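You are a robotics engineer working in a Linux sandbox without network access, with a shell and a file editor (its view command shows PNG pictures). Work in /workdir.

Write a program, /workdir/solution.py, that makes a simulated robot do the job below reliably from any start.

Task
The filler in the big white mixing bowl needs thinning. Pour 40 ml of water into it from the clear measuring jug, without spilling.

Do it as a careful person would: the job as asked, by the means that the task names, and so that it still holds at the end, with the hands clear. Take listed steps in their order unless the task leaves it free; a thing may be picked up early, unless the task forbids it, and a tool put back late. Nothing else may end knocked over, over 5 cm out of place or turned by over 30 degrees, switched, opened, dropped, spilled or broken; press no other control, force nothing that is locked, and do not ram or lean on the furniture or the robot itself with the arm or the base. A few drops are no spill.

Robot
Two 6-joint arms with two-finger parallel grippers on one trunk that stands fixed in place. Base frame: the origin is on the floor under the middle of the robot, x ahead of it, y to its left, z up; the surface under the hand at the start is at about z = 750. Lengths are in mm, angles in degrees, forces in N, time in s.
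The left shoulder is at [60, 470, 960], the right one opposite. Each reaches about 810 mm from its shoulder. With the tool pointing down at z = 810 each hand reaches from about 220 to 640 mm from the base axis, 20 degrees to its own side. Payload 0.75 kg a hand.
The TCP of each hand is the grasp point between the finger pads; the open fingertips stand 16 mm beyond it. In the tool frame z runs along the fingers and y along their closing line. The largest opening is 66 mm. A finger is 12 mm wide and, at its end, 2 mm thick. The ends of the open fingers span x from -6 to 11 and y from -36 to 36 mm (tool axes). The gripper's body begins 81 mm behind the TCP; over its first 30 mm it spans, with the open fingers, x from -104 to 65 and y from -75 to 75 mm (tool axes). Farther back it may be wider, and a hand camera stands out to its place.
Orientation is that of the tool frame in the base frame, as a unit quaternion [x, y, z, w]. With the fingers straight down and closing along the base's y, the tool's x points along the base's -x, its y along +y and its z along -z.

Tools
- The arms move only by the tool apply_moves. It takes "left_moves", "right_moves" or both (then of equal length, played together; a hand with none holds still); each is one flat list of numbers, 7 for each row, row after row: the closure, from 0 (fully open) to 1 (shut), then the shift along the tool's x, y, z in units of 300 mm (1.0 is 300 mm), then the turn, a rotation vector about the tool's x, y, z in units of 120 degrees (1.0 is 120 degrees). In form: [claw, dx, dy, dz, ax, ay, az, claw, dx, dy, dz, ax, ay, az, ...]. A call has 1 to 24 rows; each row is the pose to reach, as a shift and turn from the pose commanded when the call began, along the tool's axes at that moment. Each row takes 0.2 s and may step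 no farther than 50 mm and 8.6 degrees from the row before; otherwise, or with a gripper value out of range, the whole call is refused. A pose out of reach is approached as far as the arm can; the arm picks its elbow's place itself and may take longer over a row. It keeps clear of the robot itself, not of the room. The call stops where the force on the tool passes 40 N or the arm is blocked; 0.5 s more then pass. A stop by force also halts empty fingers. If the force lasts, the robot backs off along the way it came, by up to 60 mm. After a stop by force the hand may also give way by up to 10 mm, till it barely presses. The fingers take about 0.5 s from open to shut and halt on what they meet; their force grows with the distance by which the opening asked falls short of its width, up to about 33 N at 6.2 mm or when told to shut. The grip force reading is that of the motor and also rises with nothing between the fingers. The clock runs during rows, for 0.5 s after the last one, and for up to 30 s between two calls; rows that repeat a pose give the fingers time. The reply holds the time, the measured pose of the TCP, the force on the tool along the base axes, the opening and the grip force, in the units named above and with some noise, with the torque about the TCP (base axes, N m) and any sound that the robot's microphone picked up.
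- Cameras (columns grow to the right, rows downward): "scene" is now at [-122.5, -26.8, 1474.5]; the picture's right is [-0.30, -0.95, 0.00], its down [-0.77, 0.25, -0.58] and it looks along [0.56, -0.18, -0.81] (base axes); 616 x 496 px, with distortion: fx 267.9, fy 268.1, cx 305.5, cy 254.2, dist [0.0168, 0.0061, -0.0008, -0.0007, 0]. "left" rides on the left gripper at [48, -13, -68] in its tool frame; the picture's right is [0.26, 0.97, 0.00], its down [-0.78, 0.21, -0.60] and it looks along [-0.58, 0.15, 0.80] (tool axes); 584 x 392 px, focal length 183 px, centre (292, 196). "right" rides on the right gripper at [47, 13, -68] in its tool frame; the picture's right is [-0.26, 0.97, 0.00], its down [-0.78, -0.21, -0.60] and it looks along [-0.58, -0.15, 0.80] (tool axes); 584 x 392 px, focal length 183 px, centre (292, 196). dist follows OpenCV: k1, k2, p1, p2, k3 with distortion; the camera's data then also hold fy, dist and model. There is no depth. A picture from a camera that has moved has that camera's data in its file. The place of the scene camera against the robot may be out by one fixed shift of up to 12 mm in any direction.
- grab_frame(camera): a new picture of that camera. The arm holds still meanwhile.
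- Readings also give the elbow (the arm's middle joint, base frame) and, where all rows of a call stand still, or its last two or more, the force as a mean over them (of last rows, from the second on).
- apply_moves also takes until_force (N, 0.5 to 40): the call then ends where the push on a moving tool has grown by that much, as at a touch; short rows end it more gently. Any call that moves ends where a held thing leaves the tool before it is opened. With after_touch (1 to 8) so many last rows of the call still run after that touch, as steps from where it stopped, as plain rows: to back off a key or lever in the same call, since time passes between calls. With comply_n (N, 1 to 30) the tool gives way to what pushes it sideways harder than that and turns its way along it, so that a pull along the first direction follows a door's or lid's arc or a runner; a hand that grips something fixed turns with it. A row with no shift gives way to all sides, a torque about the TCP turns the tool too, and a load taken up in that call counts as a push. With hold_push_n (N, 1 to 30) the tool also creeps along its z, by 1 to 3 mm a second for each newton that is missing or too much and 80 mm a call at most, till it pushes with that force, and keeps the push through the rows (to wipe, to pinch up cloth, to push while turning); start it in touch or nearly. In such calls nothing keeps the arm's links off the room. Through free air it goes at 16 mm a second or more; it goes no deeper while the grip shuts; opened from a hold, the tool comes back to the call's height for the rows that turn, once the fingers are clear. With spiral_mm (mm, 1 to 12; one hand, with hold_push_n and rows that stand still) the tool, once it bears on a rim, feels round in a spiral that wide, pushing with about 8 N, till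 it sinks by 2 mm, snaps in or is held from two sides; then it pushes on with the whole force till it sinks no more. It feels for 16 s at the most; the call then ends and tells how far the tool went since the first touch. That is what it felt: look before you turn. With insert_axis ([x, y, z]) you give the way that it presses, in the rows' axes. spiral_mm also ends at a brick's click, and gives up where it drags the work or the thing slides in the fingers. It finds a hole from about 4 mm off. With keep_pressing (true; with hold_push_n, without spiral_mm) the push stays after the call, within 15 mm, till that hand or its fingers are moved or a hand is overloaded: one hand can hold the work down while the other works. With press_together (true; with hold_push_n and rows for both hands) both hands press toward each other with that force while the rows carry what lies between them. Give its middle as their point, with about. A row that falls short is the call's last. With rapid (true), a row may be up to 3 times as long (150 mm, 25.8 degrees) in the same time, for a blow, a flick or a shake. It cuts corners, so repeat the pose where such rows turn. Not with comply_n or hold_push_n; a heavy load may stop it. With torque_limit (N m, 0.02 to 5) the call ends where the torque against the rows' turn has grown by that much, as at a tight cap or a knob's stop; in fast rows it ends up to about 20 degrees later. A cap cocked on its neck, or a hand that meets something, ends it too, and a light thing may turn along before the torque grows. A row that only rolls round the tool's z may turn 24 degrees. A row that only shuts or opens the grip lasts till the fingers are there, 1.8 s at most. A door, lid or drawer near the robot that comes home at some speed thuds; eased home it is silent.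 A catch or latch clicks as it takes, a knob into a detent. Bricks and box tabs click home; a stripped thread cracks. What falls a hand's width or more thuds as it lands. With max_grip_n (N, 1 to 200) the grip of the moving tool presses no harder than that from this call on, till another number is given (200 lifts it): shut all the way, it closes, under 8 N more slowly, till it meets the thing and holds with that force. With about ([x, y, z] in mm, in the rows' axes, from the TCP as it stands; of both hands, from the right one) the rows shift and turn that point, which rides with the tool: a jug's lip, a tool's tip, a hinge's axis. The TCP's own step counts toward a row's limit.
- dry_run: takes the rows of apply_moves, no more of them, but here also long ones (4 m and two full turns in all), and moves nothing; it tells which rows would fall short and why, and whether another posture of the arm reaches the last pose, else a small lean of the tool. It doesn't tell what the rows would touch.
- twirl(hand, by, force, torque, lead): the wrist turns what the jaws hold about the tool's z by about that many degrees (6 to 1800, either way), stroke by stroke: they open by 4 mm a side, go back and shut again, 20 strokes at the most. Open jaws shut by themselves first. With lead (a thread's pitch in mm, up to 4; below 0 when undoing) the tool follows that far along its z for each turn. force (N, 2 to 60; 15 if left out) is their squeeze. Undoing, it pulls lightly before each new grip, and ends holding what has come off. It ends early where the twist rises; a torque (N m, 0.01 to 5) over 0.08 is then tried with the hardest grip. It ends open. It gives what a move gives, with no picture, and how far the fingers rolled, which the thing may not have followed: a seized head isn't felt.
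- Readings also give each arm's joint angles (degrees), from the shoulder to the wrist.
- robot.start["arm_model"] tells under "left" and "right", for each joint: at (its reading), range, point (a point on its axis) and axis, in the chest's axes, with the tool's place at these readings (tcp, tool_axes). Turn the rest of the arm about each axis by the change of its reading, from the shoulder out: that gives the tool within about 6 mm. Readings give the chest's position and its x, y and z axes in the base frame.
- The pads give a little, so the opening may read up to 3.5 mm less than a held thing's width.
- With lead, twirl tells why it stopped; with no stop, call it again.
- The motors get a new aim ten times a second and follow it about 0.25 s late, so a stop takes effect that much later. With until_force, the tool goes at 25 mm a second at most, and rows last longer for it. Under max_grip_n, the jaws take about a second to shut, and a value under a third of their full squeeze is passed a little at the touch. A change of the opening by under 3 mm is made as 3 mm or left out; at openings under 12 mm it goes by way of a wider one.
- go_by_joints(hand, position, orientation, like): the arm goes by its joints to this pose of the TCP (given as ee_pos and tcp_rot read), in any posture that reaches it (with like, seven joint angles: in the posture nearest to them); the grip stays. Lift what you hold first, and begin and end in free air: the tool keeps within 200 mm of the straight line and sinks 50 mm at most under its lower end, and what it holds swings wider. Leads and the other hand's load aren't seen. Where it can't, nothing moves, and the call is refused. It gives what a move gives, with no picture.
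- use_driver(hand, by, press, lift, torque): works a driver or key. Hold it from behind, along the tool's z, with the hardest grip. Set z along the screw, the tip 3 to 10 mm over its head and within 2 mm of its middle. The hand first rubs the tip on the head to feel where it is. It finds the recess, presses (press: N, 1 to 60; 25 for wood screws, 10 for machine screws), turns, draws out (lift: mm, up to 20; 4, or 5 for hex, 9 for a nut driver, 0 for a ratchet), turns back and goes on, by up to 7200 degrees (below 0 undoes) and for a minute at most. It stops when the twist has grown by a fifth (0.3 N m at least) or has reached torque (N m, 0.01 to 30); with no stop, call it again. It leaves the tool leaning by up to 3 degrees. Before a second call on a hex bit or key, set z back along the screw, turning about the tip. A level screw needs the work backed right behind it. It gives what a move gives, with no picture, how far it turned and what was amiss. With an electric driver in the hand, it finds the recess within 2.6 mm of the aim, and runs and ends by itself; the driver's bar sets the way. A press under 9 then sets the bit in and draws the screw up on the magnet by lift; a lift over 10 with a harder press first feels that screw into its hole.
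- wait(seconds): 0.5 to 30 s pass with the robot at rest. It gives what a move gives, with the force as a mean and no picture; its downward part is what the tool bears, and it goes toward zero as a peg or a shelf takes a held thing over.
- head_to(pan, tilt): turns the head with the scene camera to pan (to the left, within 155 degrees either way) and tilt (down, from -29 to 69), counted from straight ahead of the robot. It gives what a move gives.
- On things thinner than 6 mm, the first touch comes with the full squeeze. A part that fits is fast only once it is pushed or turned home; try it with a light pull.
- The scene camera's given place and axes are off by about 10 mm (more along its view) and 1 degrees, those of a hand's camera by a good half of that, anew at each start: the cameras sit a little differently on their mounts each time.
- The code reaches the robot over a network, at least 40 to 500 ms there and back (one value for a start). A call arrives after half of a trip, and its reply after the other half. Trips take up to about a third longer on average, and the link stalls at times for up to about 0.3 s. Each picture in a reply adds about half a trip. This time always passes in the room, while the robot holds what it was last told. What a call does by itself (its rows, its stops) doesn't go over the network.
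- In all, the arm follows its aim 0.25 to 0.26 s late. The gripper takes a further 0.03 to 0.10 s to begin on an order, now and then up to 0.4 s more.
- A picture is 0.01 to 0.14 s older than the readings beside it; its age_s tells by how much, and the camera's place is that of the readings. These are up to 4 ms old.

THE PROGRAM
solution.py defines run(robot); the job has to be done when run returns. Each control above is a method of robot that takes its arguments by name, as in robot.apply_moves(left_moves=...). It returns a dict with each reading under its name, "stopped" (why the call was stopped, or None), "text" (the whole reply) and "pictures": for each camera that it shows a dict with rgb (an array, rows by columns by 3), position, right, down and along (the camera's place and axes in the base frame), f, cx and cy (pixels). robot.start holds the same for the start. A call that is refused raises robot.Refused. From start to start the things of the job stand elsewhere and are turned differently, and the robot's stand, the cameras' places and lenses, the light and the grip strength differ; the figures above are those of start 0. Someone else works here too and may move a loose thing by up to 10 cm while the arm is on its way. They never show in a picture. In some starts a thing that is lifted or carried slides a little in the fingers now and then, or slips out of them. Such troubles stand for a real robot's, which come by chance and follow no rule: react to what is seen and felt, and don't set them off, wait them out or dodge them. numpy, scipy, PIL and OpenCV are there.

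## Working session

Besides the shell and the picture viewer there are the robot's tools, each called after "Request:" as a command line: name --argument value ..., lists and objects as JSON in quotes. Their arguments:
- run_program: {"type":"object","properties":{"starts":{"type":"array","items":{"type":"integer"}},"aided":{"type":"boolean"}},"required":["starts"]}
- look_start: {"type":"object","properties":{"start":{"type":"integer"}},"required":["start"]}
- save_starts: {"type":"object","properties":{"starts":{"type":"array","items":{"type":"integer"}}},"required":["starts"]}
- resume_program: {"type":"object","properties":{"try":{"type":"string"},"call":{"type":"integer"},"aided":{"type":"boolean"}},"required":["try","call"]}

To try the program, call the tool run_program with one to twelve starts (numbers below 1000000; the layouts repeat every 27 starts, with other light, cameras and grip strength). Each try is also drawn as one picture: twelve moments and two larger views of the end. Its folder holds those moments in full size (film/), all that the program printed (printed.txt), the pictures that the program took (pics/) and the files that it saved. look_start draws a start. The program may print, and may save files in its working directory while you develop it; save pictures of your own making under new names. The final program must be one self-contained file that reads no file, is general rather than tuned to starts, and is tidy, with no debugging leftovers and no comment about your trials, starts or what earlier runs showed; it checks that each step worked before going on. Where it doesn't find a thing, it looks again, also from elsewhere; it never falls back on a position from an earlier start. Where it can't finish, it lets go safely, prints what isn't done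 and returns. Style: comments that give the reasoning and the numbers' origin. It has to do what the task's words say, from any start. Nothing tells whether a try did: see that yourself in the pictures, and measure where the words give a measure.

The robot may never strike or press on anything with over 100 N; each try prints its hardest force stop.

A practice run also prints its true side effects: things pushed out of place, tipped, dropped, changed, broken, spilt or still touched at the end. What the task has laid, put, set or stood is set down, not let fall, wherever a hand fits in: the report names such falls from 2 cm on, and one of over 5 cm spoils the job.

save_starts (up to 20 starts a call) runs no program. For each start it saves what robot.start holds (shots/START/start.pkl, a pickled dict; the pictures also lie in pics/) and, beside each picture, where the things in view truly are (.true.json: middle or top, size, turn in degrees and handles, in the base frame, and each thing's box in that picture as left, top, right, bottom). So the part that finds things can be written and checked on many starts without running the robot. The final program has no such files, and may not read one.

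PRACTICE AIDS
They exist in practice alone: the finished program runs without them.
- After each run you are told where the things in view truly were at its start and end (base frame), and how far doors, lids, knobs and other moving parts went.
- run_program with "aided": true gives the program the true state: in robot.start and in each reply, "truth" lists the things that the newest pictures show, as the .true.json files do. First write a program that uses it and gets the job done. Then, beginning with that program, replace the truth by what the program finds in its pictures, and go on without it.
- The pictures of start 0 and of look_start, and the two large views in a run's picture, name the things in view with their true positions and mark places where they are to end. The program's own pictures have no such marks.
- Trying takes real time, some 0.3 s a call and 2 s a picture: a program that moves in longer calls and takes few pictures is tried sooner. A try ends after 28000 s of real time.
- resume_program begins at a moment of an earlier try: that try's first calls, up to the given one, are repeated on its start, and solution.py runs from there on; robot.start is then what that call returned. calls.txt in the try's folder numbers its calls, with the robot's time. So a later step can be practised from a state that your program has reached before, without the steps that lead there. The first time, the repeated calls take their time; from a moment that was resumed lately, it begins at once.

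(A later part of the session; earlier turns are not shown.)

```bash
cd /workdir; sed -n 1,520p dev/final.py
```

```text
"""Pour 40 ml of water from the measuring jug into the mixing bowl.

The robot has no scales and the jug's marks are 125 ml apart, so the amount comes from geometry:

1. The right hand stands the jug so that its scale faces the left hand.
2. The left hand's camera reads the water level from six sides; the level gives the volume.
3. The volume gives the tilt at which the water reaches the lip. The right hand tips the jug over
   the bowl a few degrees beyond that tilt, for a fixed time, and stands it on the table again.
4. The level is read again. Water cannot be taken back, so each dip aims a little low, and a
   small dip follows if too much is missing.

Lengths are in mm, angles in degrees, volumes in ml. "Axes" are matrices whose columns are x, y, z.
The jug's frame has its origin in the middle of its base, x toward the spout and z up.
"""
from collections import namedtuple
from contextlib import suppress

import cv2
import numpy as np
from scipy.spatial.transform import Rotation

cv2.setNumThreads(1)

AMOUNT = 40.0           # from the task
NEAR = 3.0              # a smaller shortfall is within the scatter of one more dip
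ATTEMPTS = 8            # how often a step is tried before giving up

# The robot and the table, from the robot's description and its arm model.
TABLE = 750.0
WRIST = 199.8           # from the wrist's centre to the TCP
SHOULDER = {"left": np.array([60.0, 470.0, 960.0]), "right": np.array([60.0, -470.0, 960.0])}
CAMERA = {"left": np.array([47.5, -12.7, -67.3]), "right": np.array([47.5, 12.6, -68.2])}
UP = np.array([0.0, 0.0, 1.0])
DOWN = np.diag([-1.0, 1.0, -1.0])   # tool axes with the fingers straight down
# Parked hands are high, to the sides, and out of the scene camera's view of the work.
PARK = {"left": np.array([330.0, 380.0, 1090.0]), "right": np.array([330.0, -420.0, 1090.0])}

# More of the robot, measured in its own pictures.
DECK_EDGE, DECK_TOP = 180.0, 833.0  # x and z of the deck that carries the arms
NEAREST = 334.0                     # x of the nearest jug that a level hand can take without touching the deck
# The low side of a level hand (fingers, camera, wrist), and the outline of an open fingertip; tool frame.
UNDERSIDE = np.array([(11, -25, 0), (11, 25, 0), (25, -35, -40), (25, 35, -40), (68, -8, -80), (68, 34, -80),
                      (38, -25, -140), (38, 25, -140), (38, -25, -182), (38, 25, -182), (28, 0, -230)])
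FINGERTIP = np.array([(13.3, 44.6, -8), (9, 33, 15.6), (-1.5, 33, 15.6), (-8.5, 34.6, -8)])

# The jug's shape, measured in pictures from all round; jug frame.
HEIGHT, FOOT_RADIUS, TOP_RADIUS, WALL = 145.0, 49.35, 59.2, 2.15
FLOOR_RING, BASE_RING = (47.3, 4.0), (48.6, 0.4)        # radius and height of the bottom's two visible edges
SPOUT_LENGTH, SPOUT_HALF_ANGLE = 10.5, 24.5
LIP = np.array([69.5, 0.0, HEIGHT])
MARKS = (20.5, 36.4, 51.9, 66.7, 80.8, 94.5, 107.7, 120.6)   # heights of the red marks, 125 ml apart
MARKS_FROM, SHORT_MARKS_TO, LONG_MARKS_TO, SCALE = 66.3, 75.8, 83.9, 76   # angles from the spout; SCALE: their middle
HANDLE = np.array([(-60, 0, 130.4), (-72, 0, 130.8), (-81.5, 0, 130), (-91.5, 0, 123.5), (-95, 0, 113),
                   (-94.3, 0, 100), (-91.4, 0, 32)])    # its middle line, from the wall down to its free end
HANDLE_SECTION, HANDLE_TAIL = (5.6, 11.5, 2.55), 6.7    # half thickness, half width, squareness; rounded end
BAR = np.array([-93.5, 0.0, 86.0])                      # the straight part, where the fingers take it
# The cone that the water fills: its radius at z = 0 and z = 145, and its floor. Fitted to the marks' volumes.
INSIDE_FOOT, INSIDE_TOP, INSIDE_FLOOR = 47.84, 57.87, 3.67

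# The bowl's rim, measured in pictures.
RIM_HEIGHT, RIM_OUTSIDE, RIM_INSIDE = 831.0, 122.5, 107.0

# The hand takes the handle from the side, one finger inside its loop. Tipping the jug is then a turn about
# the fingers' length, which their flat faces carry, and not one about the pinch, which only friction would.
# pitch: fingers below level; yaw: hand turned away from the jug, so that its body clears the rim;
# height: on the bar; depth: of the bar behind the TCP.
Hold = namedtuple("Hold", "pitch yaw height depth")
ENTRY = Hold(28, 0, 103, 13)    # steep enough to clear the deck: for coming in and for nudging the jug
SLOPING = Hold(18, 12, 95, 25)  # for carrying from wherever the jug stands
FLAT = Hold(8, 12, 86, 24)      # for pouring
# The gap between shut fingers widens toward the palm, so the opening tells how deep the 11 mm bar lies.
# Above SEATED it can still shoot deeper with a jerk; below LOOSE the fingertips meet and it wobbles.
GRIPPED, SEATED, LOOSE = (0.3, 14), 3.75, 1.35
# The pads yield to the jug's weight: its tilt against the hand's, measured for a nearly loose and a firm hold.
SAG_OPENINGS, SAGS = (1.6, 2.1), (3.55, 3.15)

# Where the left camera reads the level from: angle beside the scale, elevation, distance. Low enough to see
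# the water's edge sharply, high enough for the hand to clear the table and the jug.
VIEWS = ((-4, 38, 270), (-18, 36, 214), (-18, 31, 207), (-4, 29, 205), (10, 31, 207), (6, 37, 215))


class Trouble(Exception):
    """A step did not work."""


class Blocked(Trouble):
    """A move was stopped."""


# ---------------------------------------------------------------------------------------------- geometry

def unit(v):
    v = np.asarray(v, float)
    return v / np.linalg.norm(v, axis=-1, keepdims=True)


def level_dir(degrees):
    a = np.radians(degrees)
    return np.stack([np.cos(a), np.sin(a), 0 * a], -1)


def heading(v):
    return np.degrees(np.arctan2(v[1], v[0]))


def wrapped(degrees):
    return (degrees + 180) % 360 - 180


def turn(vector):
    """Rotation matrix (or matrices) of a rotation vector."""
    return Rotation.from_rotvec(vector, degrees=True).as_matrix()


def turn_vector(matrix):
    return Rotation.from_matrix(matrix).as_rotvec(degrees=True)


def frame(z, x):
    """Axes with this z, and with x as near to the given one as can be."""
    z = unit(z)
    x = unit(x - z * (x @ z))
    return np.column_stack([x, np.cross(z, x), z])


def leaning(up):
    """The least turn that takes the vertical to up."""
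    return Rotation.align_vectors([up], [UP])[0].as_matrix()


def jug_axes(spout, tilt=0.0):
    """Axes of a jug whose spout has this heading and is tipped down by tilt."""
    return turn(spout * UP) @ turn([0, tilt, 0])


def wrist(tcp, tool):
    return tcp - WRIST * tool[:, 2]


def planned_grip(side, hold):
    """The TCP and the tool's axes in the jug's frame; side 1 is from the jug's right, -1 from its left."""
    axes = frame(jug_axes(side * (90 - hold.yaw), hold.pitch)[:, 0], -UP)
    return np.array([BAR[0], 0, hold.height]) + hold.depth * axes[:, 2], axes


def hand_pose(grip, base, axes, back=0.0):
    """The hand's pose for a jug at base with these axes, drawn back along the fingers."""
    tool = axes @ grip[1]
    return base + axes @ grip[0] - back * tool[:, 2], tool


def clears_deck(tcp, tool):
    points = tcp + UNDERSIDE @ tool.T
    return np.all((points[:, 0] > DECK_EDGE + 15) | (points[:, 2] > DECK_TOP + 5))


# ------------------------------------------------------------------------------------------------- water

def inside_radius(z):
    return INSIDE_FOOT + (INSIDE_TOP - INSIDE_FOOT) * z / HEIGHT


def volume(level):
    """What the upright jug holds up to this height: a cone's frustum."""
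    low, high = inside_radius(INSIDE_FLOOR), inside_radius(level)
    return np.pi / 3 * (level - INSIDE_FLOOR) * (low ** 2 + low * high + high ** 2) / 1000


def brim_tilt(water):
    """The tilt at which this much water just reaches the lip."""
    tilts = np.arange(85, 5, -0.25)
    z = np.linspace(INSIDE_FLOOR, HEIGHT, 200)
    r = inside_radius(z)
    # A level plane through the lip's inner face cuts a circular segment off each slice of the jug.
    chord = np.clip(((z - HEIGHT) / np.tan(np.radians(tilts))[:, None] + LIP[0] - 2.5) / r, -1, 1)
    areas = r * r * (np.arccos(chord) - chord * np.sqrt(1 - chord * chord))
    return np.interp(water, areas.mean(1) * (HEIGHT - INSIDE_FLOOR) / 1000, tilts)


def excess_for(share):
    """How far a dip has to go beyond the brim tilt to pour this share of the water.

    Calibrated with the level gauge for the timing of Job.pour. Nothing runs at first, since the
    water needs some head and some time to get over the lip.
    """
    return np.interp(share, [0, 0.015, 0.035, 0.155, 0.235], [2.4, 3.0, 3.5, 6.6, 8.3])


# ---------------------------------------------------------------------------------------------- pictures
# A clear jug has no colour of its own to look for. So each thing is drawn as short strokes, and its state
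# is searched for at which the picture bears most of them out. The number of strokes borne out is the
# fit's "merit". Each limit set on a merit lies between what background and what the real thing scores.

# cue: (channel, slope per pixel that counts half, whether the side of the edge matters)
CUES = {"finger": ("plain", 0.03, True), "dark": ("table", 0.012, True), "line": ("light", 0.015, False),
        "bright": ("light", 0.015, True), "blue": ("blue", 0.005, True), "tint": ("blue", 0.005, False),
        "red": ("red", 0.05, True)}
FEW_VOTES = 150   # pixels of upright edge; fewer can agree on a false vertical by chance


def smooth(image, sigma):
    return cv2.GaussianBlur(image, (0, 0), sigma)


def sample(image, uv):
    return cv2.remap(image, uv.astype(np.float32), None, cv2.INTER_LINEAR, borderValue=0)


def coarseness(blur):
    """Strongly blurred maps are kept at a fraction of the picture's size."""
    return 4 if blur >= 4 else 2 if blur >= 2 else 1


class Picture:
    """A picture with its camera. Channels are logarithmic, so brightness and colour cast drop out of slopes."""

    def __init__(self, data, gap):
        left, _, right = np.linalg.svd([data["right"], data["down"], data["along"]])
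        self.axes = left @ right
        self.eye = np.array(data["position"], float)
        self.focal = np.array([data["f"], data.get("fy", data["f"])])
        self.centre = np.array([data["cx"], data["cy"]]) - 0.5
        self.dist = data.get("dist", [0, 0])[:2]
        red, green, blue = cv2.split(np.log(smooth(data["rgb"].astype(np.float32), 0.7) + 10))
        light = (red + green + blue) / 3
        # Closing wipes out the dark gaps between the table's planks, which are under `gap` pixels wide.
        table = cv2.morphologyEx(light, cv2.MORPH_CLOSE, cv2.getStructuringElement(cv2.MORPH_ELLIPSE, (gap, gap)))
        self.lit = cv2.erode((table > np.percentile(table, 92) - 0.75).astype(np.float32), np.ones((gap, gap)))
        broad_red = cv2.morphologyEx(smooth(red - green, 1.0), cv2.MORPH_OPEN, np.ones((7, 7)))
        self.channels = {"plain": np.exp(light - np.percentile(light, 92)), "light": light, "table": table,
                         "blue": smooth(green - blue, 0.7), "red": smooth(red - green, 0.4) - broad_red}
        self.maps = {}

    def project(self, points):
        local = (points - self.eye) @ self.axes.T
        xy = local[..., :2] / np.maximum(local[..., 2:], 5)
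        if any(self.dist):
            r2 = np.minimum((xy ** 2).sum(-1, keepdims=True), 3)
            xy = xy * (1 + self.dist[0] * r2 + self.dist[1] * r2 ** 2)
        return xy * self.focal + self.centre

    def slope(self, cue):
        """The cue's gradient; for the thin red marks, their height over the surroundings."""
        if cue not in self.maps:
            channel = self.channels[CUES[cue][0]]
            if cue == "red":
                self.maps[cue] = channel - smooth(channel, 3)
            else:
                slope = np.dstack([cv2.Scharr(channel, -1, 1, 0), cv2.Scharr(channel, -1, 0, 1)]) / 32
                self.maps[cue] = slope * self.lit[..., None] if cue == "dark" else slope
        return self.maps[cue]

    def harmonics(self, cue, blur):
        """Edge directions as a short Fourier series: it can be blurred and still tell directions apart."""
        if (cue, blur) not in self.maps:
            _, half, signed = CUES[cue]
            if blur:
                scale = 1 / coarseness(blur)
                small = [(k, cv2.resize(image, None, fx=scale, fy=scale, interpolation=cv2.INTER_AREA))
                         for k, image in self.harmonics(cue, 0)]
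                maps = [(k, smooth(image, blur * scale) * max(1, blur)) for k, image in small]
            elif cue == "red":
                red = self.channels["red"].clip(0) ** 2
                red = red / (cv2.dilate(red, np.ones((3, 3))) + half ** 2)
                maps = [(0, np.dstack([red - smooth(red, 8), 0 * red]))]
            else:
                slope = self.slope(cue)
                size, angle = np.hypot(slope[..., 0], slope[..., 1]), np.arctan2(slope[..., 1], slope[..., 0])
                strength = size ** 2 / (cv2.dilate(size, np.ones((3, 3))) ** 2 + half ** 2)
                maps = [(k, np.dstack([np.cos(k * angle), np.sin(k * angle)]) * (weight * strength)[..., None])
                        for k, weight in zip((1, 3, 5) if signed else (2, 4, 6), (0.45, 0.35, 0.2))]
            self.maps[cue, blur] = maps
        return self.maps[cue, blur]


class Outline:
    """Short strokes: where they are, how they run, and what should be seen there."""

    def __init__(self):
        self.points, self.runs = np.zeros((0, 3)), np.zeros((0, 3))
        self.cues, self.parts, self.weights = np.zeros(0, "U8"), np.zeros(0, "U8"), np.zeros(0)

    def add(self, part, line, cue, weight=1.0):
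        line = np.asarray(line, float)
        count = len(line) - 1
        self.points = np.vstack([self.points, (line[1:] + line[:-1]) / 2])
        self.runs = np.vstack([self.runs, np.diff(line, axis=0)])
        self.cues = np.append(self.cues, [cue] * count)
        self.parts = np.append(self.parts, [part] * count)
        self.weights = np.append(self.weights, np.full(count, weight))


def normals(picture, model, state, outline):
    """Picture places of the strokes, and their unit normals toward the side where the channel is higher."""
    uv = picture.project(model.place(state[None], outline, outline.points))[0]
    ahead = picture.project(model.place(state[None], outline, outline.points + 0.1 * outline.runs))[0]
    run = unit(ahead - uv + 1e-9)
    return uv, np.column_stack([-run[:, 1], run[:, 0]])


def merits(picture, model, state, states, blur):
    """The merit of each of the states, which all lie near enough to state to share its outline."""
    outline = model.outline(picture, state)
    normal = normals(picture, model, state, outline)[1]
    angle = np.arctan2(normal[:, 1], normal[:, 0])
    uv = (picture.project(model.place(states, outline, outline.points)) + 0.5) / coarseness(blur) - 0.5
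    support = np.zeros(uv.shape[:2])
    for cue in set(outline.cues):
        own = outline.cues == cue
        for k, image in picture.harmonics(cue, blur):
            value = sample(image, uv[:, own])
            support[:, own] += value[..., 0] * np.cos(k * angle[own]) + value[..., 1] * np.sin(k * angle[own])
    return support @ outline.weights


def merit_of(picture, model, state):
    return merits(picture, model, state, state[None], 0.7)[0]


def scan(picture, standing, middle, reach, blur=1.3, tile=60):
    """Places within reach of middle, best first, where the model standing(place) fits the picture."""
    def square(half, step):
        ticks = np.arange(-half, half + 1, step)
        return np.stack(np.meshgrid(ticks, ticks), -1).reshape(-1, 2)

    found, grid = [], square(tile / 2, 4)
    for place in middle[:2] + square(reach, tile):
        model = standing(place)
        states = np.tile(model.expected, (len(grid), 1))
        states[:, :2] += grid
        scores = merits(picture, model, model.expected, states, blur)
        found.append((scores.max(), tuple(states[scores.argmax(), :2])))
    return [np.array(place) for _, place in sorted(found, reverse=True)]


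def search(picture, model, rng, blurs, count=500):
    """Cross-entropy search: draw states, keep the best, draw again around those, on ever sharper maps."""
    state, spread, weight = model.expected, model.prior, np.linalg.inv(model.prior)
    for blur in blurs:
        states = rng.multivariate_normal(state, spread, count, method="cholesky")
        away = states - model.expected
        scores = merits(picture, model, state, states, blur) - 0.5 * ((away @ weight) * away).sum(1)
        best = states[np.argsort(-scores)[:count // 12]]
        spread = 0.3 * spread + 0.7 * (best - state).T @ (best - state) / len(best)
        state = best.mean(0)
    return state


def edge_offsets(picture, outline, uv, normal, reach):
    """Distance along each stroke's normal to the nearest fitting edge, and how clear that edge is (0 to 1)."""
    steps = np.arange(-3 * reach, 3 * reach + 0.1, 0.2)
    run = np.column_stack([normal[:, 1], -normal[:, 0]])
    offset, clear = np.zeros(len(uv)), np.zeros(len(uv))
    for cue in set(outline.cues):
        own = outline.cues == cue
        _, half, signed = CUES[cue]
        places = uv[own, None] + steps[:, None] * normal[own, None]
        value = np.mean([sample(picture.slope(cue), places + s * run[own, None]) for s in (-1.5, 0, 1.5)], 0)
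        if cue != "red":
            across = (value * normal[own, None]).sum(-1)
            value = (across if signed else np.abs(across)) * across ** 2 / ((value ** 2).sum(-1) + 1e-12)
        strength = value.clip(0) / (np.abs(value) + half)
        peak = (value[:, 1:-1] > value[:, :-2]) & (value[:, 1:-1] >= value[:, 2:])
        appeal = peak * strength[:, 1:-1] * np.exp(-0.5 * (steps[1:-1] / reach) ** 2)
        row, best = np.arange(own.sum()), appeal.argmax(1) + 1
        before, at, after = (value[row, best + k] for k in (-1, 0, 1))
        offset[own] = steps[best] + 0.1 * (after - before) / np.maximum(2 * at - before - after, 1e-9)
        clear[own] = (appeal.max(1) > 0) * strength[row, best] ** 2
    return offset * (clear > 0), clear


def refine(picture, model, state):
    """Robust least squares on the strokes' distances to the edges, which are good to about 0.6 pixels."""
    weight = np.linalg.inv(model.prior)
    nudge = 0.01 * np.sqrt(np.diag(model.prior))
    for reach in (2, 1.5, 1.2, 1, 1, 1):
        outline = model.outline(picture, state)
        uv, normal = normals(picture, model, state, outline)
        offset, clear = edge_offsets(picture, outline, uv, normal, reach)
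        moved = picture.project(model.place(state + np.diag(nudge), outline, outline.points))
        jacobian = ((moved - uv) * normal).sum(-1).T / nudge
        change = np.zeros(len(state))
        for _ in range(4):
            miss = offset - jacobian @ change
            trust = outline.weights * clear / (1 + (miss / (0.5 * reach)) ** 2) ** 2 / 0.6 ** 2
            change = np.linalg.solve(jacobian.T @ (trust[:, None] * jacobian) + weight,
                                     jacobian.T @ (trust * offset) - weight @ (state - model.expected))
        state = state + change
    return state


class Fit:
    """The best of a few searches for a model in a picture; widest is the blur to begin with, in pixels."""

    def __init__(self, picture, model, rng, widest=8, tries=2):
        blurs = [blur for blur in (8, 8, 6, 6, 4, 4, 4, 3, 3, 2, 2, 2, 1.3, 1.3, 1.3, 0.7, 0.7) if blur <= widest]
        states = [refine(picture, model, search(picture, model, rng, blurs)) for _ in range(tries)]
        scores = [merit_of(picture, model, state) for state in states]
        self.model, self.state, self.merit = model, states[np.argmax(scores)], max(scores)

    @property
    def pose(self):
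        return self.model.pose(self.state)


def plumb(picture):
    """The true vertical, where the room's upright edges meet, and how many pixels of edge agree on it."""
    light = picture.channels["light"]
    low, high = np.percentile(light, [1, 99.5])
    grey = np.clip((light - low) / (high - low) * 255, 0, 255).astype(np.uint8)
    ends = cv2.createLineSegmentDetector(scale=1.0, quant=1.0).detect(grey)[0]
    ends = np.zeros((0, 2, 2)) if ends is None else ends.reshape(-1, 2, 2)
    length = np.linalg.norm(ends[:, 1] - ends[:, 0], axis=1)
    rays = unit(np.dstack([(ends - picture.centre) / picture.focal, np.ones((len(ends), 2))]) @ picture.axes)
    # The plane through the eye and an upright edge contains the vertical. Edges far below or above the
    # eye are left out: there, level ones can pass for upright.
    across = np.linalg.norm(unit(rays.sum(1))[:, :2], axis=1)
    planes = unit(np.cross(rays[:, 0], rays[:, 1]))
    upright = (length > 14) & (across > 0.5) & (np.abs(planes[:, 2]) < np.radians(20) * across)
    planes, length = planes[upright] / across[upright, None], length[upright]
    slopes, offsets, noise = planes[:, :2], np.degrees(planes[:, 2]), np.hypot(0.3, 12 / length)
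    # The edges vote on how the vertical leans against the arm's idea of it; the winner is then refined.
    ticks = np.arange(-18, 18.1, 0.4)
    leans = np.stack(np.meshgrid(ticks, ticks), -1).reshape(-1, 2)
    votes = np.exp(-0.5 * ((leans @ slopes.T + offsets) / noise) ** 2) @ np.minimum(length, 60)
    best = winner = leans[(votes - 0.5 * (leans ** 2).sum(1)).argmax()]
    for _ in range(8):
        trust = 1 / noise ** 2 / (1 + ((slopes @ best + offsets) / noise / 1.5) ** 2) ** 2
        best = np.linalg.solve(slopes.T @ (trust[:, None] * slopes) + np.eye(2) / 9,
                               winner / 9 - slopes.T @ (trust * offsets))
    return unit([*np.radians(best), 1]), votes.max()


# ------------------------------------------------------------------------------------------------ models
# Each has an expected state and its covariance (prior), gives its outline, and places that for many states.

class Fingers:
    """The hand's own fingertips. State: the camera's true shift (3) and turn (3) on its mount."""

    def __init__(self, picture, arm):
        self.picture, self.tcp, self.tool, self.opening = picture, arm.tcp, arm.tool, arm.opening
        self.expected, self.prior = np.zeros(6), np.diag([4, 4, 9, 0.5, 0.5, 0.5]) ** 2

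    def outline(self, picture, state):
        outline = Outline()
        for corners in (FINGERTIP.copy(), FINGERTIP[::-1] * [1, -1, 1]):
            corners[:, 1] -= np.sign(corners[:, 1]) * (66 - self.opening) / 2
            for start, end, pieces in zip(corners, corners[1:], (12, 4, 12)):
                outline.add("finger", np.linspace(start, end, pieces + 1) @ self.tool.T + self.tcp, "finger")
        return outline

    def place(self, states, outline, points):
        eye, axes = self.picture.eye, self.picture.axes
        local = (points - eye) @ axes.T - states[:, None, :3]
        return local @ turn(states[:, 3:]) @ axes + eye


class Bowl:
    """The white rim. State: its middle (3)."""

    def __init__(self, place):
        self.expected, self.prior = np.r_[place, RIM_HEIGHT], np.eye(3) * 4.0 ** 2

    def outline(self, picture, state):
        ring, outline = level_dir(np.linspace(0, 360, 49)), Outline()
        for cue in ("bright", "blue"):
            outline.add("outside", RIM_OUTSIDE * ring[::-1] - UP, cue)
            outline.add("inside", RIM_INSIDE * ring, cue)
        return outline

    def place(self, states, outline, points):
        return points + states[:, None]


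# What shows of the jug in each kind of view: (part, cue, weight).
ABOVE = [("side", "dark", 1), ("water1", "dark", 0.7), ("water2", "dark", 1), ("base", "dark", 1),
         ("rim1", "dark", 0.5), ("rim2", "dark", 0.5)]
FACING = [("handle", "dark", 1), ("handle", "line", 0.5), ("spout", "line", 1), ("marks", "red", 1),
          ("figures", "red", 2)]
BESIDE = [("side", "dark", 1), ("water1", "line", 0.5), ("water2", "line", 0.5), ("water1", "blue", 0.5),
          ("floor", "line", 0.5), ("handle", "dark", 1.5), ("handle", "line", 1), ("marks", "red", 0.5),
          ("figures", "red", 0.5)]
RIM = [("rim1", "line", 0.5), ("rim2", "line", 0.5)]
GAUGE = [("side", "dark", 1), ("water1", "blue", 1), ("water1", "line", 0.5), ("water2", "blue", 0.5),
         ("water2", "line", 0.5), ("floor", "line", 0.5), ("floor", "tint", 0.5), ("base", "dark", 0.5),
         ("handle", "dark", 1), ("handle", "line", 0.5), ("marks", "red", 0.7), ("figures", "red", 0.7)]


def radius(z):
    return FOOT_RADIUS + (TOP_RADIUS - FOOT_RADIUS) * z / HEIGHT


def on_wall(angle, z, inset=0.0):
    angle, z = np.broadcast_arrays(angle, z)
    return level_dir(angle) * (radius(z) - inset)[:, None] + z[:, None] * UP


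def on_rim(angle):
    beak = np.clip(1 - np.abs(wrapped(angle)) / SPOUT_HALF_ANGLE, 0, 1)
    return on_wall(angle, HEIGHT, -SPOUT_LENGTH * beak ** 2 * (3 - 2 * beak))


def handle_lines(eye):
    """The two sides and the end of the handle as seen from eye; its section is a rounded rectangle."""
    thick, wide, squareness = HANDLE_SECTION
    pieces = zip(HANDLE, HANDLE[1:], (2, 2, 2, 2, 2, 10))
    path = np.vstack([np.linspace(start, end, count, endpoint=False) for start, end, count in pieces] + [HANDLE[-1]])
    run = unit(np.gradient(path, axis=0))
    out, aside = np.cross(run, [0, 1, 0]), unit(np.cross(run, eye - path))
    u, v, power = thick * (aside * out).sum(1), wide * aside[:, 1], squareness / (squareness - 1)
    size = (np.abs(u) ** power + np.abs(v) ** power) ** (1 / power)
    bulge = (thick * np.sign(u) * np.abs(u / size) ** (power - 1))[:, None] * out
    bulge[:, 1] += wide * np.sign(v) * np.abs(v / size) ** (power - 1)
    tip = path[-1] + HANDLE_TAIL * run[-1]
    end = [path[-1] + bulge[-1], tip + 0.6 * bulge[-1], tip - 0.6 * bulge[-1], path[-1] - bulge[-1]]
    return [path + bulge, (path - bulge)[::-1], end]


class Jug:
    """State: the place of PIVOT (3), the turn from the expected axes (3), the water's level and slope (3).
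```

Request:
run_program --starts '[572,573,575,579,580,582,586,587,588,567]'

```text
start 572: the program ran to its end; ended at 560 s after 258 calls; force stops 0; side effects: none; picture: runs/051_start572/film.png
truly, at the start (base frame, mm): measuring jug middle [327.0, -23.0, 822.0], turned -76.0 degrees; plastic mixing bowl middle [625.0, -94.0, 790.0], turned -90.0 degrees; tub lid middle [507.0, 133.0, 755.0], turned -90.0 degrees; plastic spoon middle [600.0, 109.0, 758.0], turned -72.0 degrees; plastic drop sheet middle [646.0, 38.0, 752.0], its own corners [[421.0, 388.0, 764.0], [432.0, -309.0, 756.0], [857.0, -302.0, 751.0], [809.0, 383.0, 757.0]], 100% lying open
truly, at the end (base frame, mm): measuring jug middle [364.0, -38.0, 822.0], turned -145.0 degrees; plastic mixing bowl middle [625.0, -94.0, 791.0], turned -90.0 degrees; wooden tray middle [525.0, 625.0, 781.0], turned -90.0 degrees; tub lid middle [507.0, 133.0, 755.0], turned -90.0 degrees
take -18 3.7 down 9/3.4 water 255.4
take 8 3.4 dip 6.44 [-1.  -0.8 -0.9 -0.7 -0.7] 1.8 down 8/1.1 water 223.5
take 8 3.4 Starting over, since the handle does not lie firmly in the fingers.
down 8/1.0 water 223.1
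take 8 3.4 dip 3.75 [-0.7 -0.9 -1.  -0.8 -0.7] 1.6 down 12/1.3 water 214.9
Done: by the jug's level, 40.5 ml were poured into the bowl.

start 573: the program ran to its end; ended at 363 s after 197 calls; force stops 0; side effects: none; picture: runs/051_start573/film.png
truly, at the start (base frame, mm): measuring jug middle [324.0, -166.0, 822.0], turned 107.0 degrees; plastic mixing bowl middle [625.0, -144.0, 790.0], turned -90.0 degrees; tub lid middle [507.0, 83.0, 755.0], turned -90.0 degrees; plastic spoon middle [600.0, 59.0, 758.0], turned -72.0 degrees; plastic drop sheet middle [646.0, -12.0, 752.0], its own corners [[421.0, 338.0, 764.0], [432.0, -359.0, 756.0], [857.0, -352.0, 751.0], [809.0, 333.0, 757.0]], 100% lying open
truly, at the end (base frame, mm): measuring jug middle [344.0, -96.0, 822.0], turned -135.0 degrees; plastic mixing bowl middle [625.0, -144.0, 791.0], turned -90.0 degrees; wooden tray middle [525.0, 575.0, 781.0], turned -90.0 degrees
take 18 3.2 down 20/2.9 water 237.4
take 8 3.2 dip 6.71 [ -9.9 -10.2 -10.  -10.1 -10.3] 2.9 down 0/2.9 water 206.1
take 8 3.2 dip 3.98 [-10.   -9.9  -9.9  -9.8 -10. ] 2.9 down 0/2.9 water 197.0
Done: by the jug's level, 40.4 ml were poured into the bowl.

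start 575: the program ran to its end; ended at 430 s after 235 calls; force stops 0; side effects: none; picture: runs/051_start575/film.png
truly, at the start (base frame, mm): measuring jug middle [373.0, -9.0, 822.0], turned 107.0 degrees; plastic mixing bowl middle [675.0, -94.0, 790.0], turned -90.0 degrees; tub lid middle [557.0, 133.0, 755.0], turned -90.0 degrees; plastic spoon middle [650.0, 109.0, 758.0], turned -72.0 degrees
truly, at the end (base frame, mm): measuring jug middle [352.0, -63.0, 822.0], turned -122.0 degrees; plastic mixing bowl middle [675.0, -94.0, 791.0], turned -90.0 degrees
take 18 3.0 down 22/2.2 take -18 3.7 down 0/3.3 water 196.0
take 8 3.3 dip 7.43 [-6.5 -6.7 -6.6 -6.7 -6.6] 2.2 down 0/1.9 water 160.7
take 8 3.3 dip 3.47 [-7.1 -7.1 -7.3 -7.3 -7.5] 1.5 down 0/1.1 water 151.4
Done: by the jug's level, 44.6 ml were poured into the bowl.

start 579: the program ran to its end; ended at 363 s after 152 calls; force stops 0; side effects: water jug tipped; spilled 174 ml or g; something was spilt; picture: runs/051_start579/film.png
truly, at the start (base frame, mm): measuring jug middle [329.0, -5.0, 822.0], turned -94.0 degrees; plastic mixing bowl middle [625.0, -94.0, 790.0], turned -90.0 degrees; tub lid middle [507.0, 133.0, 755.0], turned -90.0 degrees; plastic spoon middle [600.0, 109.0, 758.0], turned -72.0 degrees; plastic drop sheet middle [646.0, 38.0, 752.0], its own corners [[421.0, 388.0, 764.0], [432.0, -309.0, 756.0], [857.0, -302.0, 751.0], [809.0, 383.0, 757.0]], 100% lying open
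truly, at the end (base frame, mm): measuring jug middle [398.0, -160.0, 798.0], turned -111.0 degrees; plastic mixing bowl middle [635.0, -98.0, 791.0], turned -87.0 degrees; tub lid middle [502.0, 119.0, 755.0], turned -87.0 degrees; plastic spoon middle [597.0, 103.0, 758.0], turned -69.0 degrees; plastic drop sheet middle [642.0, 34.0, 753.0], its own corners [[403.0, 370.0, 764.0], [431.0, -306.0, 755.0], [858.0, -301.0, 751.0], [791.0, 384.0, 757.0]], 99% lying open
take -18 3.6 down 0/3.4 take -28 8.4 Starting over, since the jug is not where it was seen.
take -18 4.1 down 6/3.8 [('run', 1166), ('do', 1144), ('measure', 814), ('locate', 765), ('overview', 751), ('picture', 682), ('call', 1186)] RuntimeError('practice time limit')

start 580: the program ran to its end; ended at 368 s after 199 calls; force stops 0; side effects: none; picture: runs/051_start580/film.png
truly, at the start (base frame, mm): measuring jug middle [365.0, -79.0, 822.0], turned -76.0 degrees; plastic mixing bowl middle [675.0, -194.0, 790.0], turned -90.0 degrees; tub lid middle [557.0, 33.0, 755.0], turned -90.0 degrees; plastic spoon middle [650.0, 9.0, 758.0], turned -72.0 degrees
truly, at the end (base frame, mm): measuring jug middle [382.0, -77.0, 822.0], turned -148.0 degrees; plastic mixing bowl middle [675.0, -194.0, 790.0], turned -90.0 degrees; wooden tray middle [575.0, 525.0, 781.0], turned -90.0 degrees
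take -18 3.5 down 21/3.5 water 231.5
take 8 3.5 dip 6.79 [0.7 0.4 0.2 0.4 0.3] 2.6 down 0/2.6 water 197.1
take 8 3.5 dip 3.49 [0.8 0.8 0.5 0.6 0.6] 2.6 down 0/2.6 water 191.8
Done: by the jug's level, 39.7 ml were poured into the bowl.

start 582: the program ran to its end; ended at 515 s after 250 calls; force stops 0; side effects: none; picture: runs/051_start582/film.png
truly, at the start (base frame, mm): measuring jug middle [426.0, -131.0, 822.0], turned 82.0 degrees; plastic mixing bowl middle [725.0, -144.0, 790.0], turned -90.0 degrees; tub lid middle [607.0, 83.0, 755.0], turned -90.0 degrees; plastic spoon middle [700.0, 59.0, 758.0], turned -72.0 degrees
truly, at the end (base frame, mm): measuring jug middle [410.0, -157.0, 822.0], turned -141.0 degrees; plastic mixing bowl middle [725.0, -145.0, 791.0], turned -90.0 degrees
take 18 2.7 down 20/2.7 water 221.2
take 8 3.5 dip 6.96 [-9.3 -9.2 -8.9 -9.  -9.1] 2.7 down 19/2.7 water 187.0
take 8 3.1 dip 3.54 [-9.1 -9.1 -9.  -8.9 -9.1] 2.7 down 0/2.7 water 185.2
take 8 3.1 dip 3.6 [-9.5 -9.4 -9.4 -9.3 -9.3] 2.7 down 0/2.7 water 183.6
Done: by the jug's level, 37.6 ml were poured into the bowl.

start 586: the program ran to its end; ended at 399 s after 190 calls; force stops 0; side effects: none; picture: runs/051_start586/film.png
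truly, at the start (base frame, mm): measuring jug middle [337.0, -176.0, 822.0], turned 93.0 degrees; plastic mixing bowl middle [625.0, -194.0, 790.0], turned -90.0 degrees; tub lid middle [507.0, 33.0, 755.0], turned -90.0 degrees; plastic spoon middle [600.0, 9.0, 758.0], turned -72.0 degrees
truly, at the end (base frame, mm): measuring jug middle [350.0, -106.0, 822.0], turned -137.0 degrees; plastic mixing bowl middle [625.0, -194.0, 791.0], turned -90.0 degrees; wooden tray middle [525.0, 525.0, 781.0], turned -90.0 degrees
take 18 3.6 down 16/2.8 water 224.5
take 8 3.6 dip 6.9 [-4.2 -4.3 -4.4 -4.2 -4.2] 3.0 down 0/3.0 water 189.5
take 8 3.6 dip 3.4 [-4.3 -4.3 -4.5 -4.4 -4.3] 2.8 down 0/2.8 water 185.9
Done: by the jug's level, 38.6 ml were poured into the bowl.

start 587: the program ran to its end; ended at 338 s after 187 calls; force stops 0; side effects: none; picture: runs/051_start587/film.png
truly, at the start (base frame, mm): measuring jug middle [339.0, -57.0, 822.0], turned -99.0 degrees; plastic mixing bowl middle [625.0, -144.0, 790.0], turned -90.0 degrees; tub lid middle [507.0, 83.0, 755.0], turned -90.0 degrees
truly, at the end (base frame, mm): measuring jug middle [351.0, -80.0, 822.0], turned -141.0 degrees; plastic mixing bowl middle [625.0, -144.0, 791.0], turned -90.0 degrees; wooden tray middle [525.0, 575.0, 781.0], turned -90.0 degrees
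take -18 3.4 down 10/3.0 water 249.8
take 8 3.2 dip 6.53 [-3.9 -3.7 -3.8 -3.8 -3.7] 2.7 down 0/2.6 water 221.3
take 8 3.2 dip 4.36 [-3.8 -4.  -4.1 -4.  -4. ] 2.0 down 5/1.0 water 210.4
Done: by the jug's level, 39.4 ml were poured into the bowl.

start 588: the program ran to its end; ended at 915 s after 512 calls; force stops 1, the hardest at 40 N; side effects: spilled 7 ml or g; something was spilt; picture: runs/051_start588/film.png
truly, at the start (base frame, mm): measuring jug middle [451.0, 78.0, 822.0], turned 135.0 degrees; plastic mixing bowl middle [693.0, -120.0, 790.0], turned -135.0 degrees
truly, at the end (base frame, mm): measuring jug middle [437.0, 21.0, 822.0], turned -153.0 degrees; plastic mixing bowl middle [693.0, -120.0, 790.0], turned -135.0 degrees; plastic drop sheet middle [802.0, -41.0, 752.0], its own corners [[890.0, 366.0, 764.0], [406.0, -135.0, 756.0], [711.0, -431.0, 751.0], [1161.0, 88.0, 757.0]], 100% lying open; plastic spoon middle [820.0, 42.0, 758.0], turned -117.0 degrees
take 18 3.7 down 14/3.9 water 246.5
take 8 3.7 Starting over, since the pictures do not agree on the jug's tilt.
down 4/1.6 water 245.8
take 8 3.5 Starting over, since the handle does not lie firmly in the fingers.
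down 8/0.9 water 238.8
take 8 3.5 Starting over, since the pictures do not agree on the jug's tilt.
down 0/2.5 water 239.1
take 8 3.2 Starting over, since the pictures do not agree on the jug's tilt.
down 6/1.4 water 239.2
take 8 3.0 Starting over, since the pictures do not agree on the jug's tilt.
down 1/2.3 water 239.3
take 8 3.2 Starting over, since the pictures do not agree on the jug's tilt.
down 2/2.1 water 239.1
take 8 3.2 Starting over, since the pictures do not agree on the jug's tilt.
down 7/1.6 water 238.6
[('run', 1166), ('do', 1148), ('handle', 867), ('take', 1206), ('take', 936), ('line_up', 921), ('go', 621), ('glide', 615), ('play', 598), ('call', 1186)] RuntimeError('practice time limit')

start 567: the program ran to its end; ended at 314 s after 167 calls; force stops 0; side effects: spilled 4 ml or g; something was spilt; picture: runs/051_start567/film.png
truly, at the start (base frame, mm): measuring jug middle [326.0, -51.0, 822.0], turned 95.0 degrees; plastic mixing bowl middle [625.0, -94.0, 790.0], turned -90.0 degrees; tub lid middle [507.0, 133.0, 755.0], turned -90.0 degrees
truly, at the end (base frame, mm): measuring jug middle [348.0, -75.0, 822.0], turned -141.0 degrees; plastic mixing bowl middle [625.0, -94.0, 791.0], turned -90.0 degrees; tub lid middle [507.0, 133.0, 755.0], turned -90.0 degrees; plastic spoon middle [600.0, 109.0, 758.0], turned -72.0 degrees; plastic drop sheet middle [646.0, 38.0, 752.0], its own corners [[421.0, 388.0, 764.0], [432.0, -309.0, 756.0], [857.0, -302.0, 751.0], [809.0, 383.0, 757.0]], 100% lying open
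take 18 3.6 down 12/2.5 water 228.9
take 8 3.1 dip 6.83 [-3.6 -3.3 -3.9 -4.  -3.7] 2.1 down 2/1.7 water 195.8
take 8 3.1 Starting over, since the handle does not lie firmly in the fingers.
down 6/1.1 [('run', 1166), ('do', 1149), ('measure', 817), ('gauge', 1208), ('gauge', 795), ('picture', 682), ('call', 1186)] RuntimeError('practice time limit')
```

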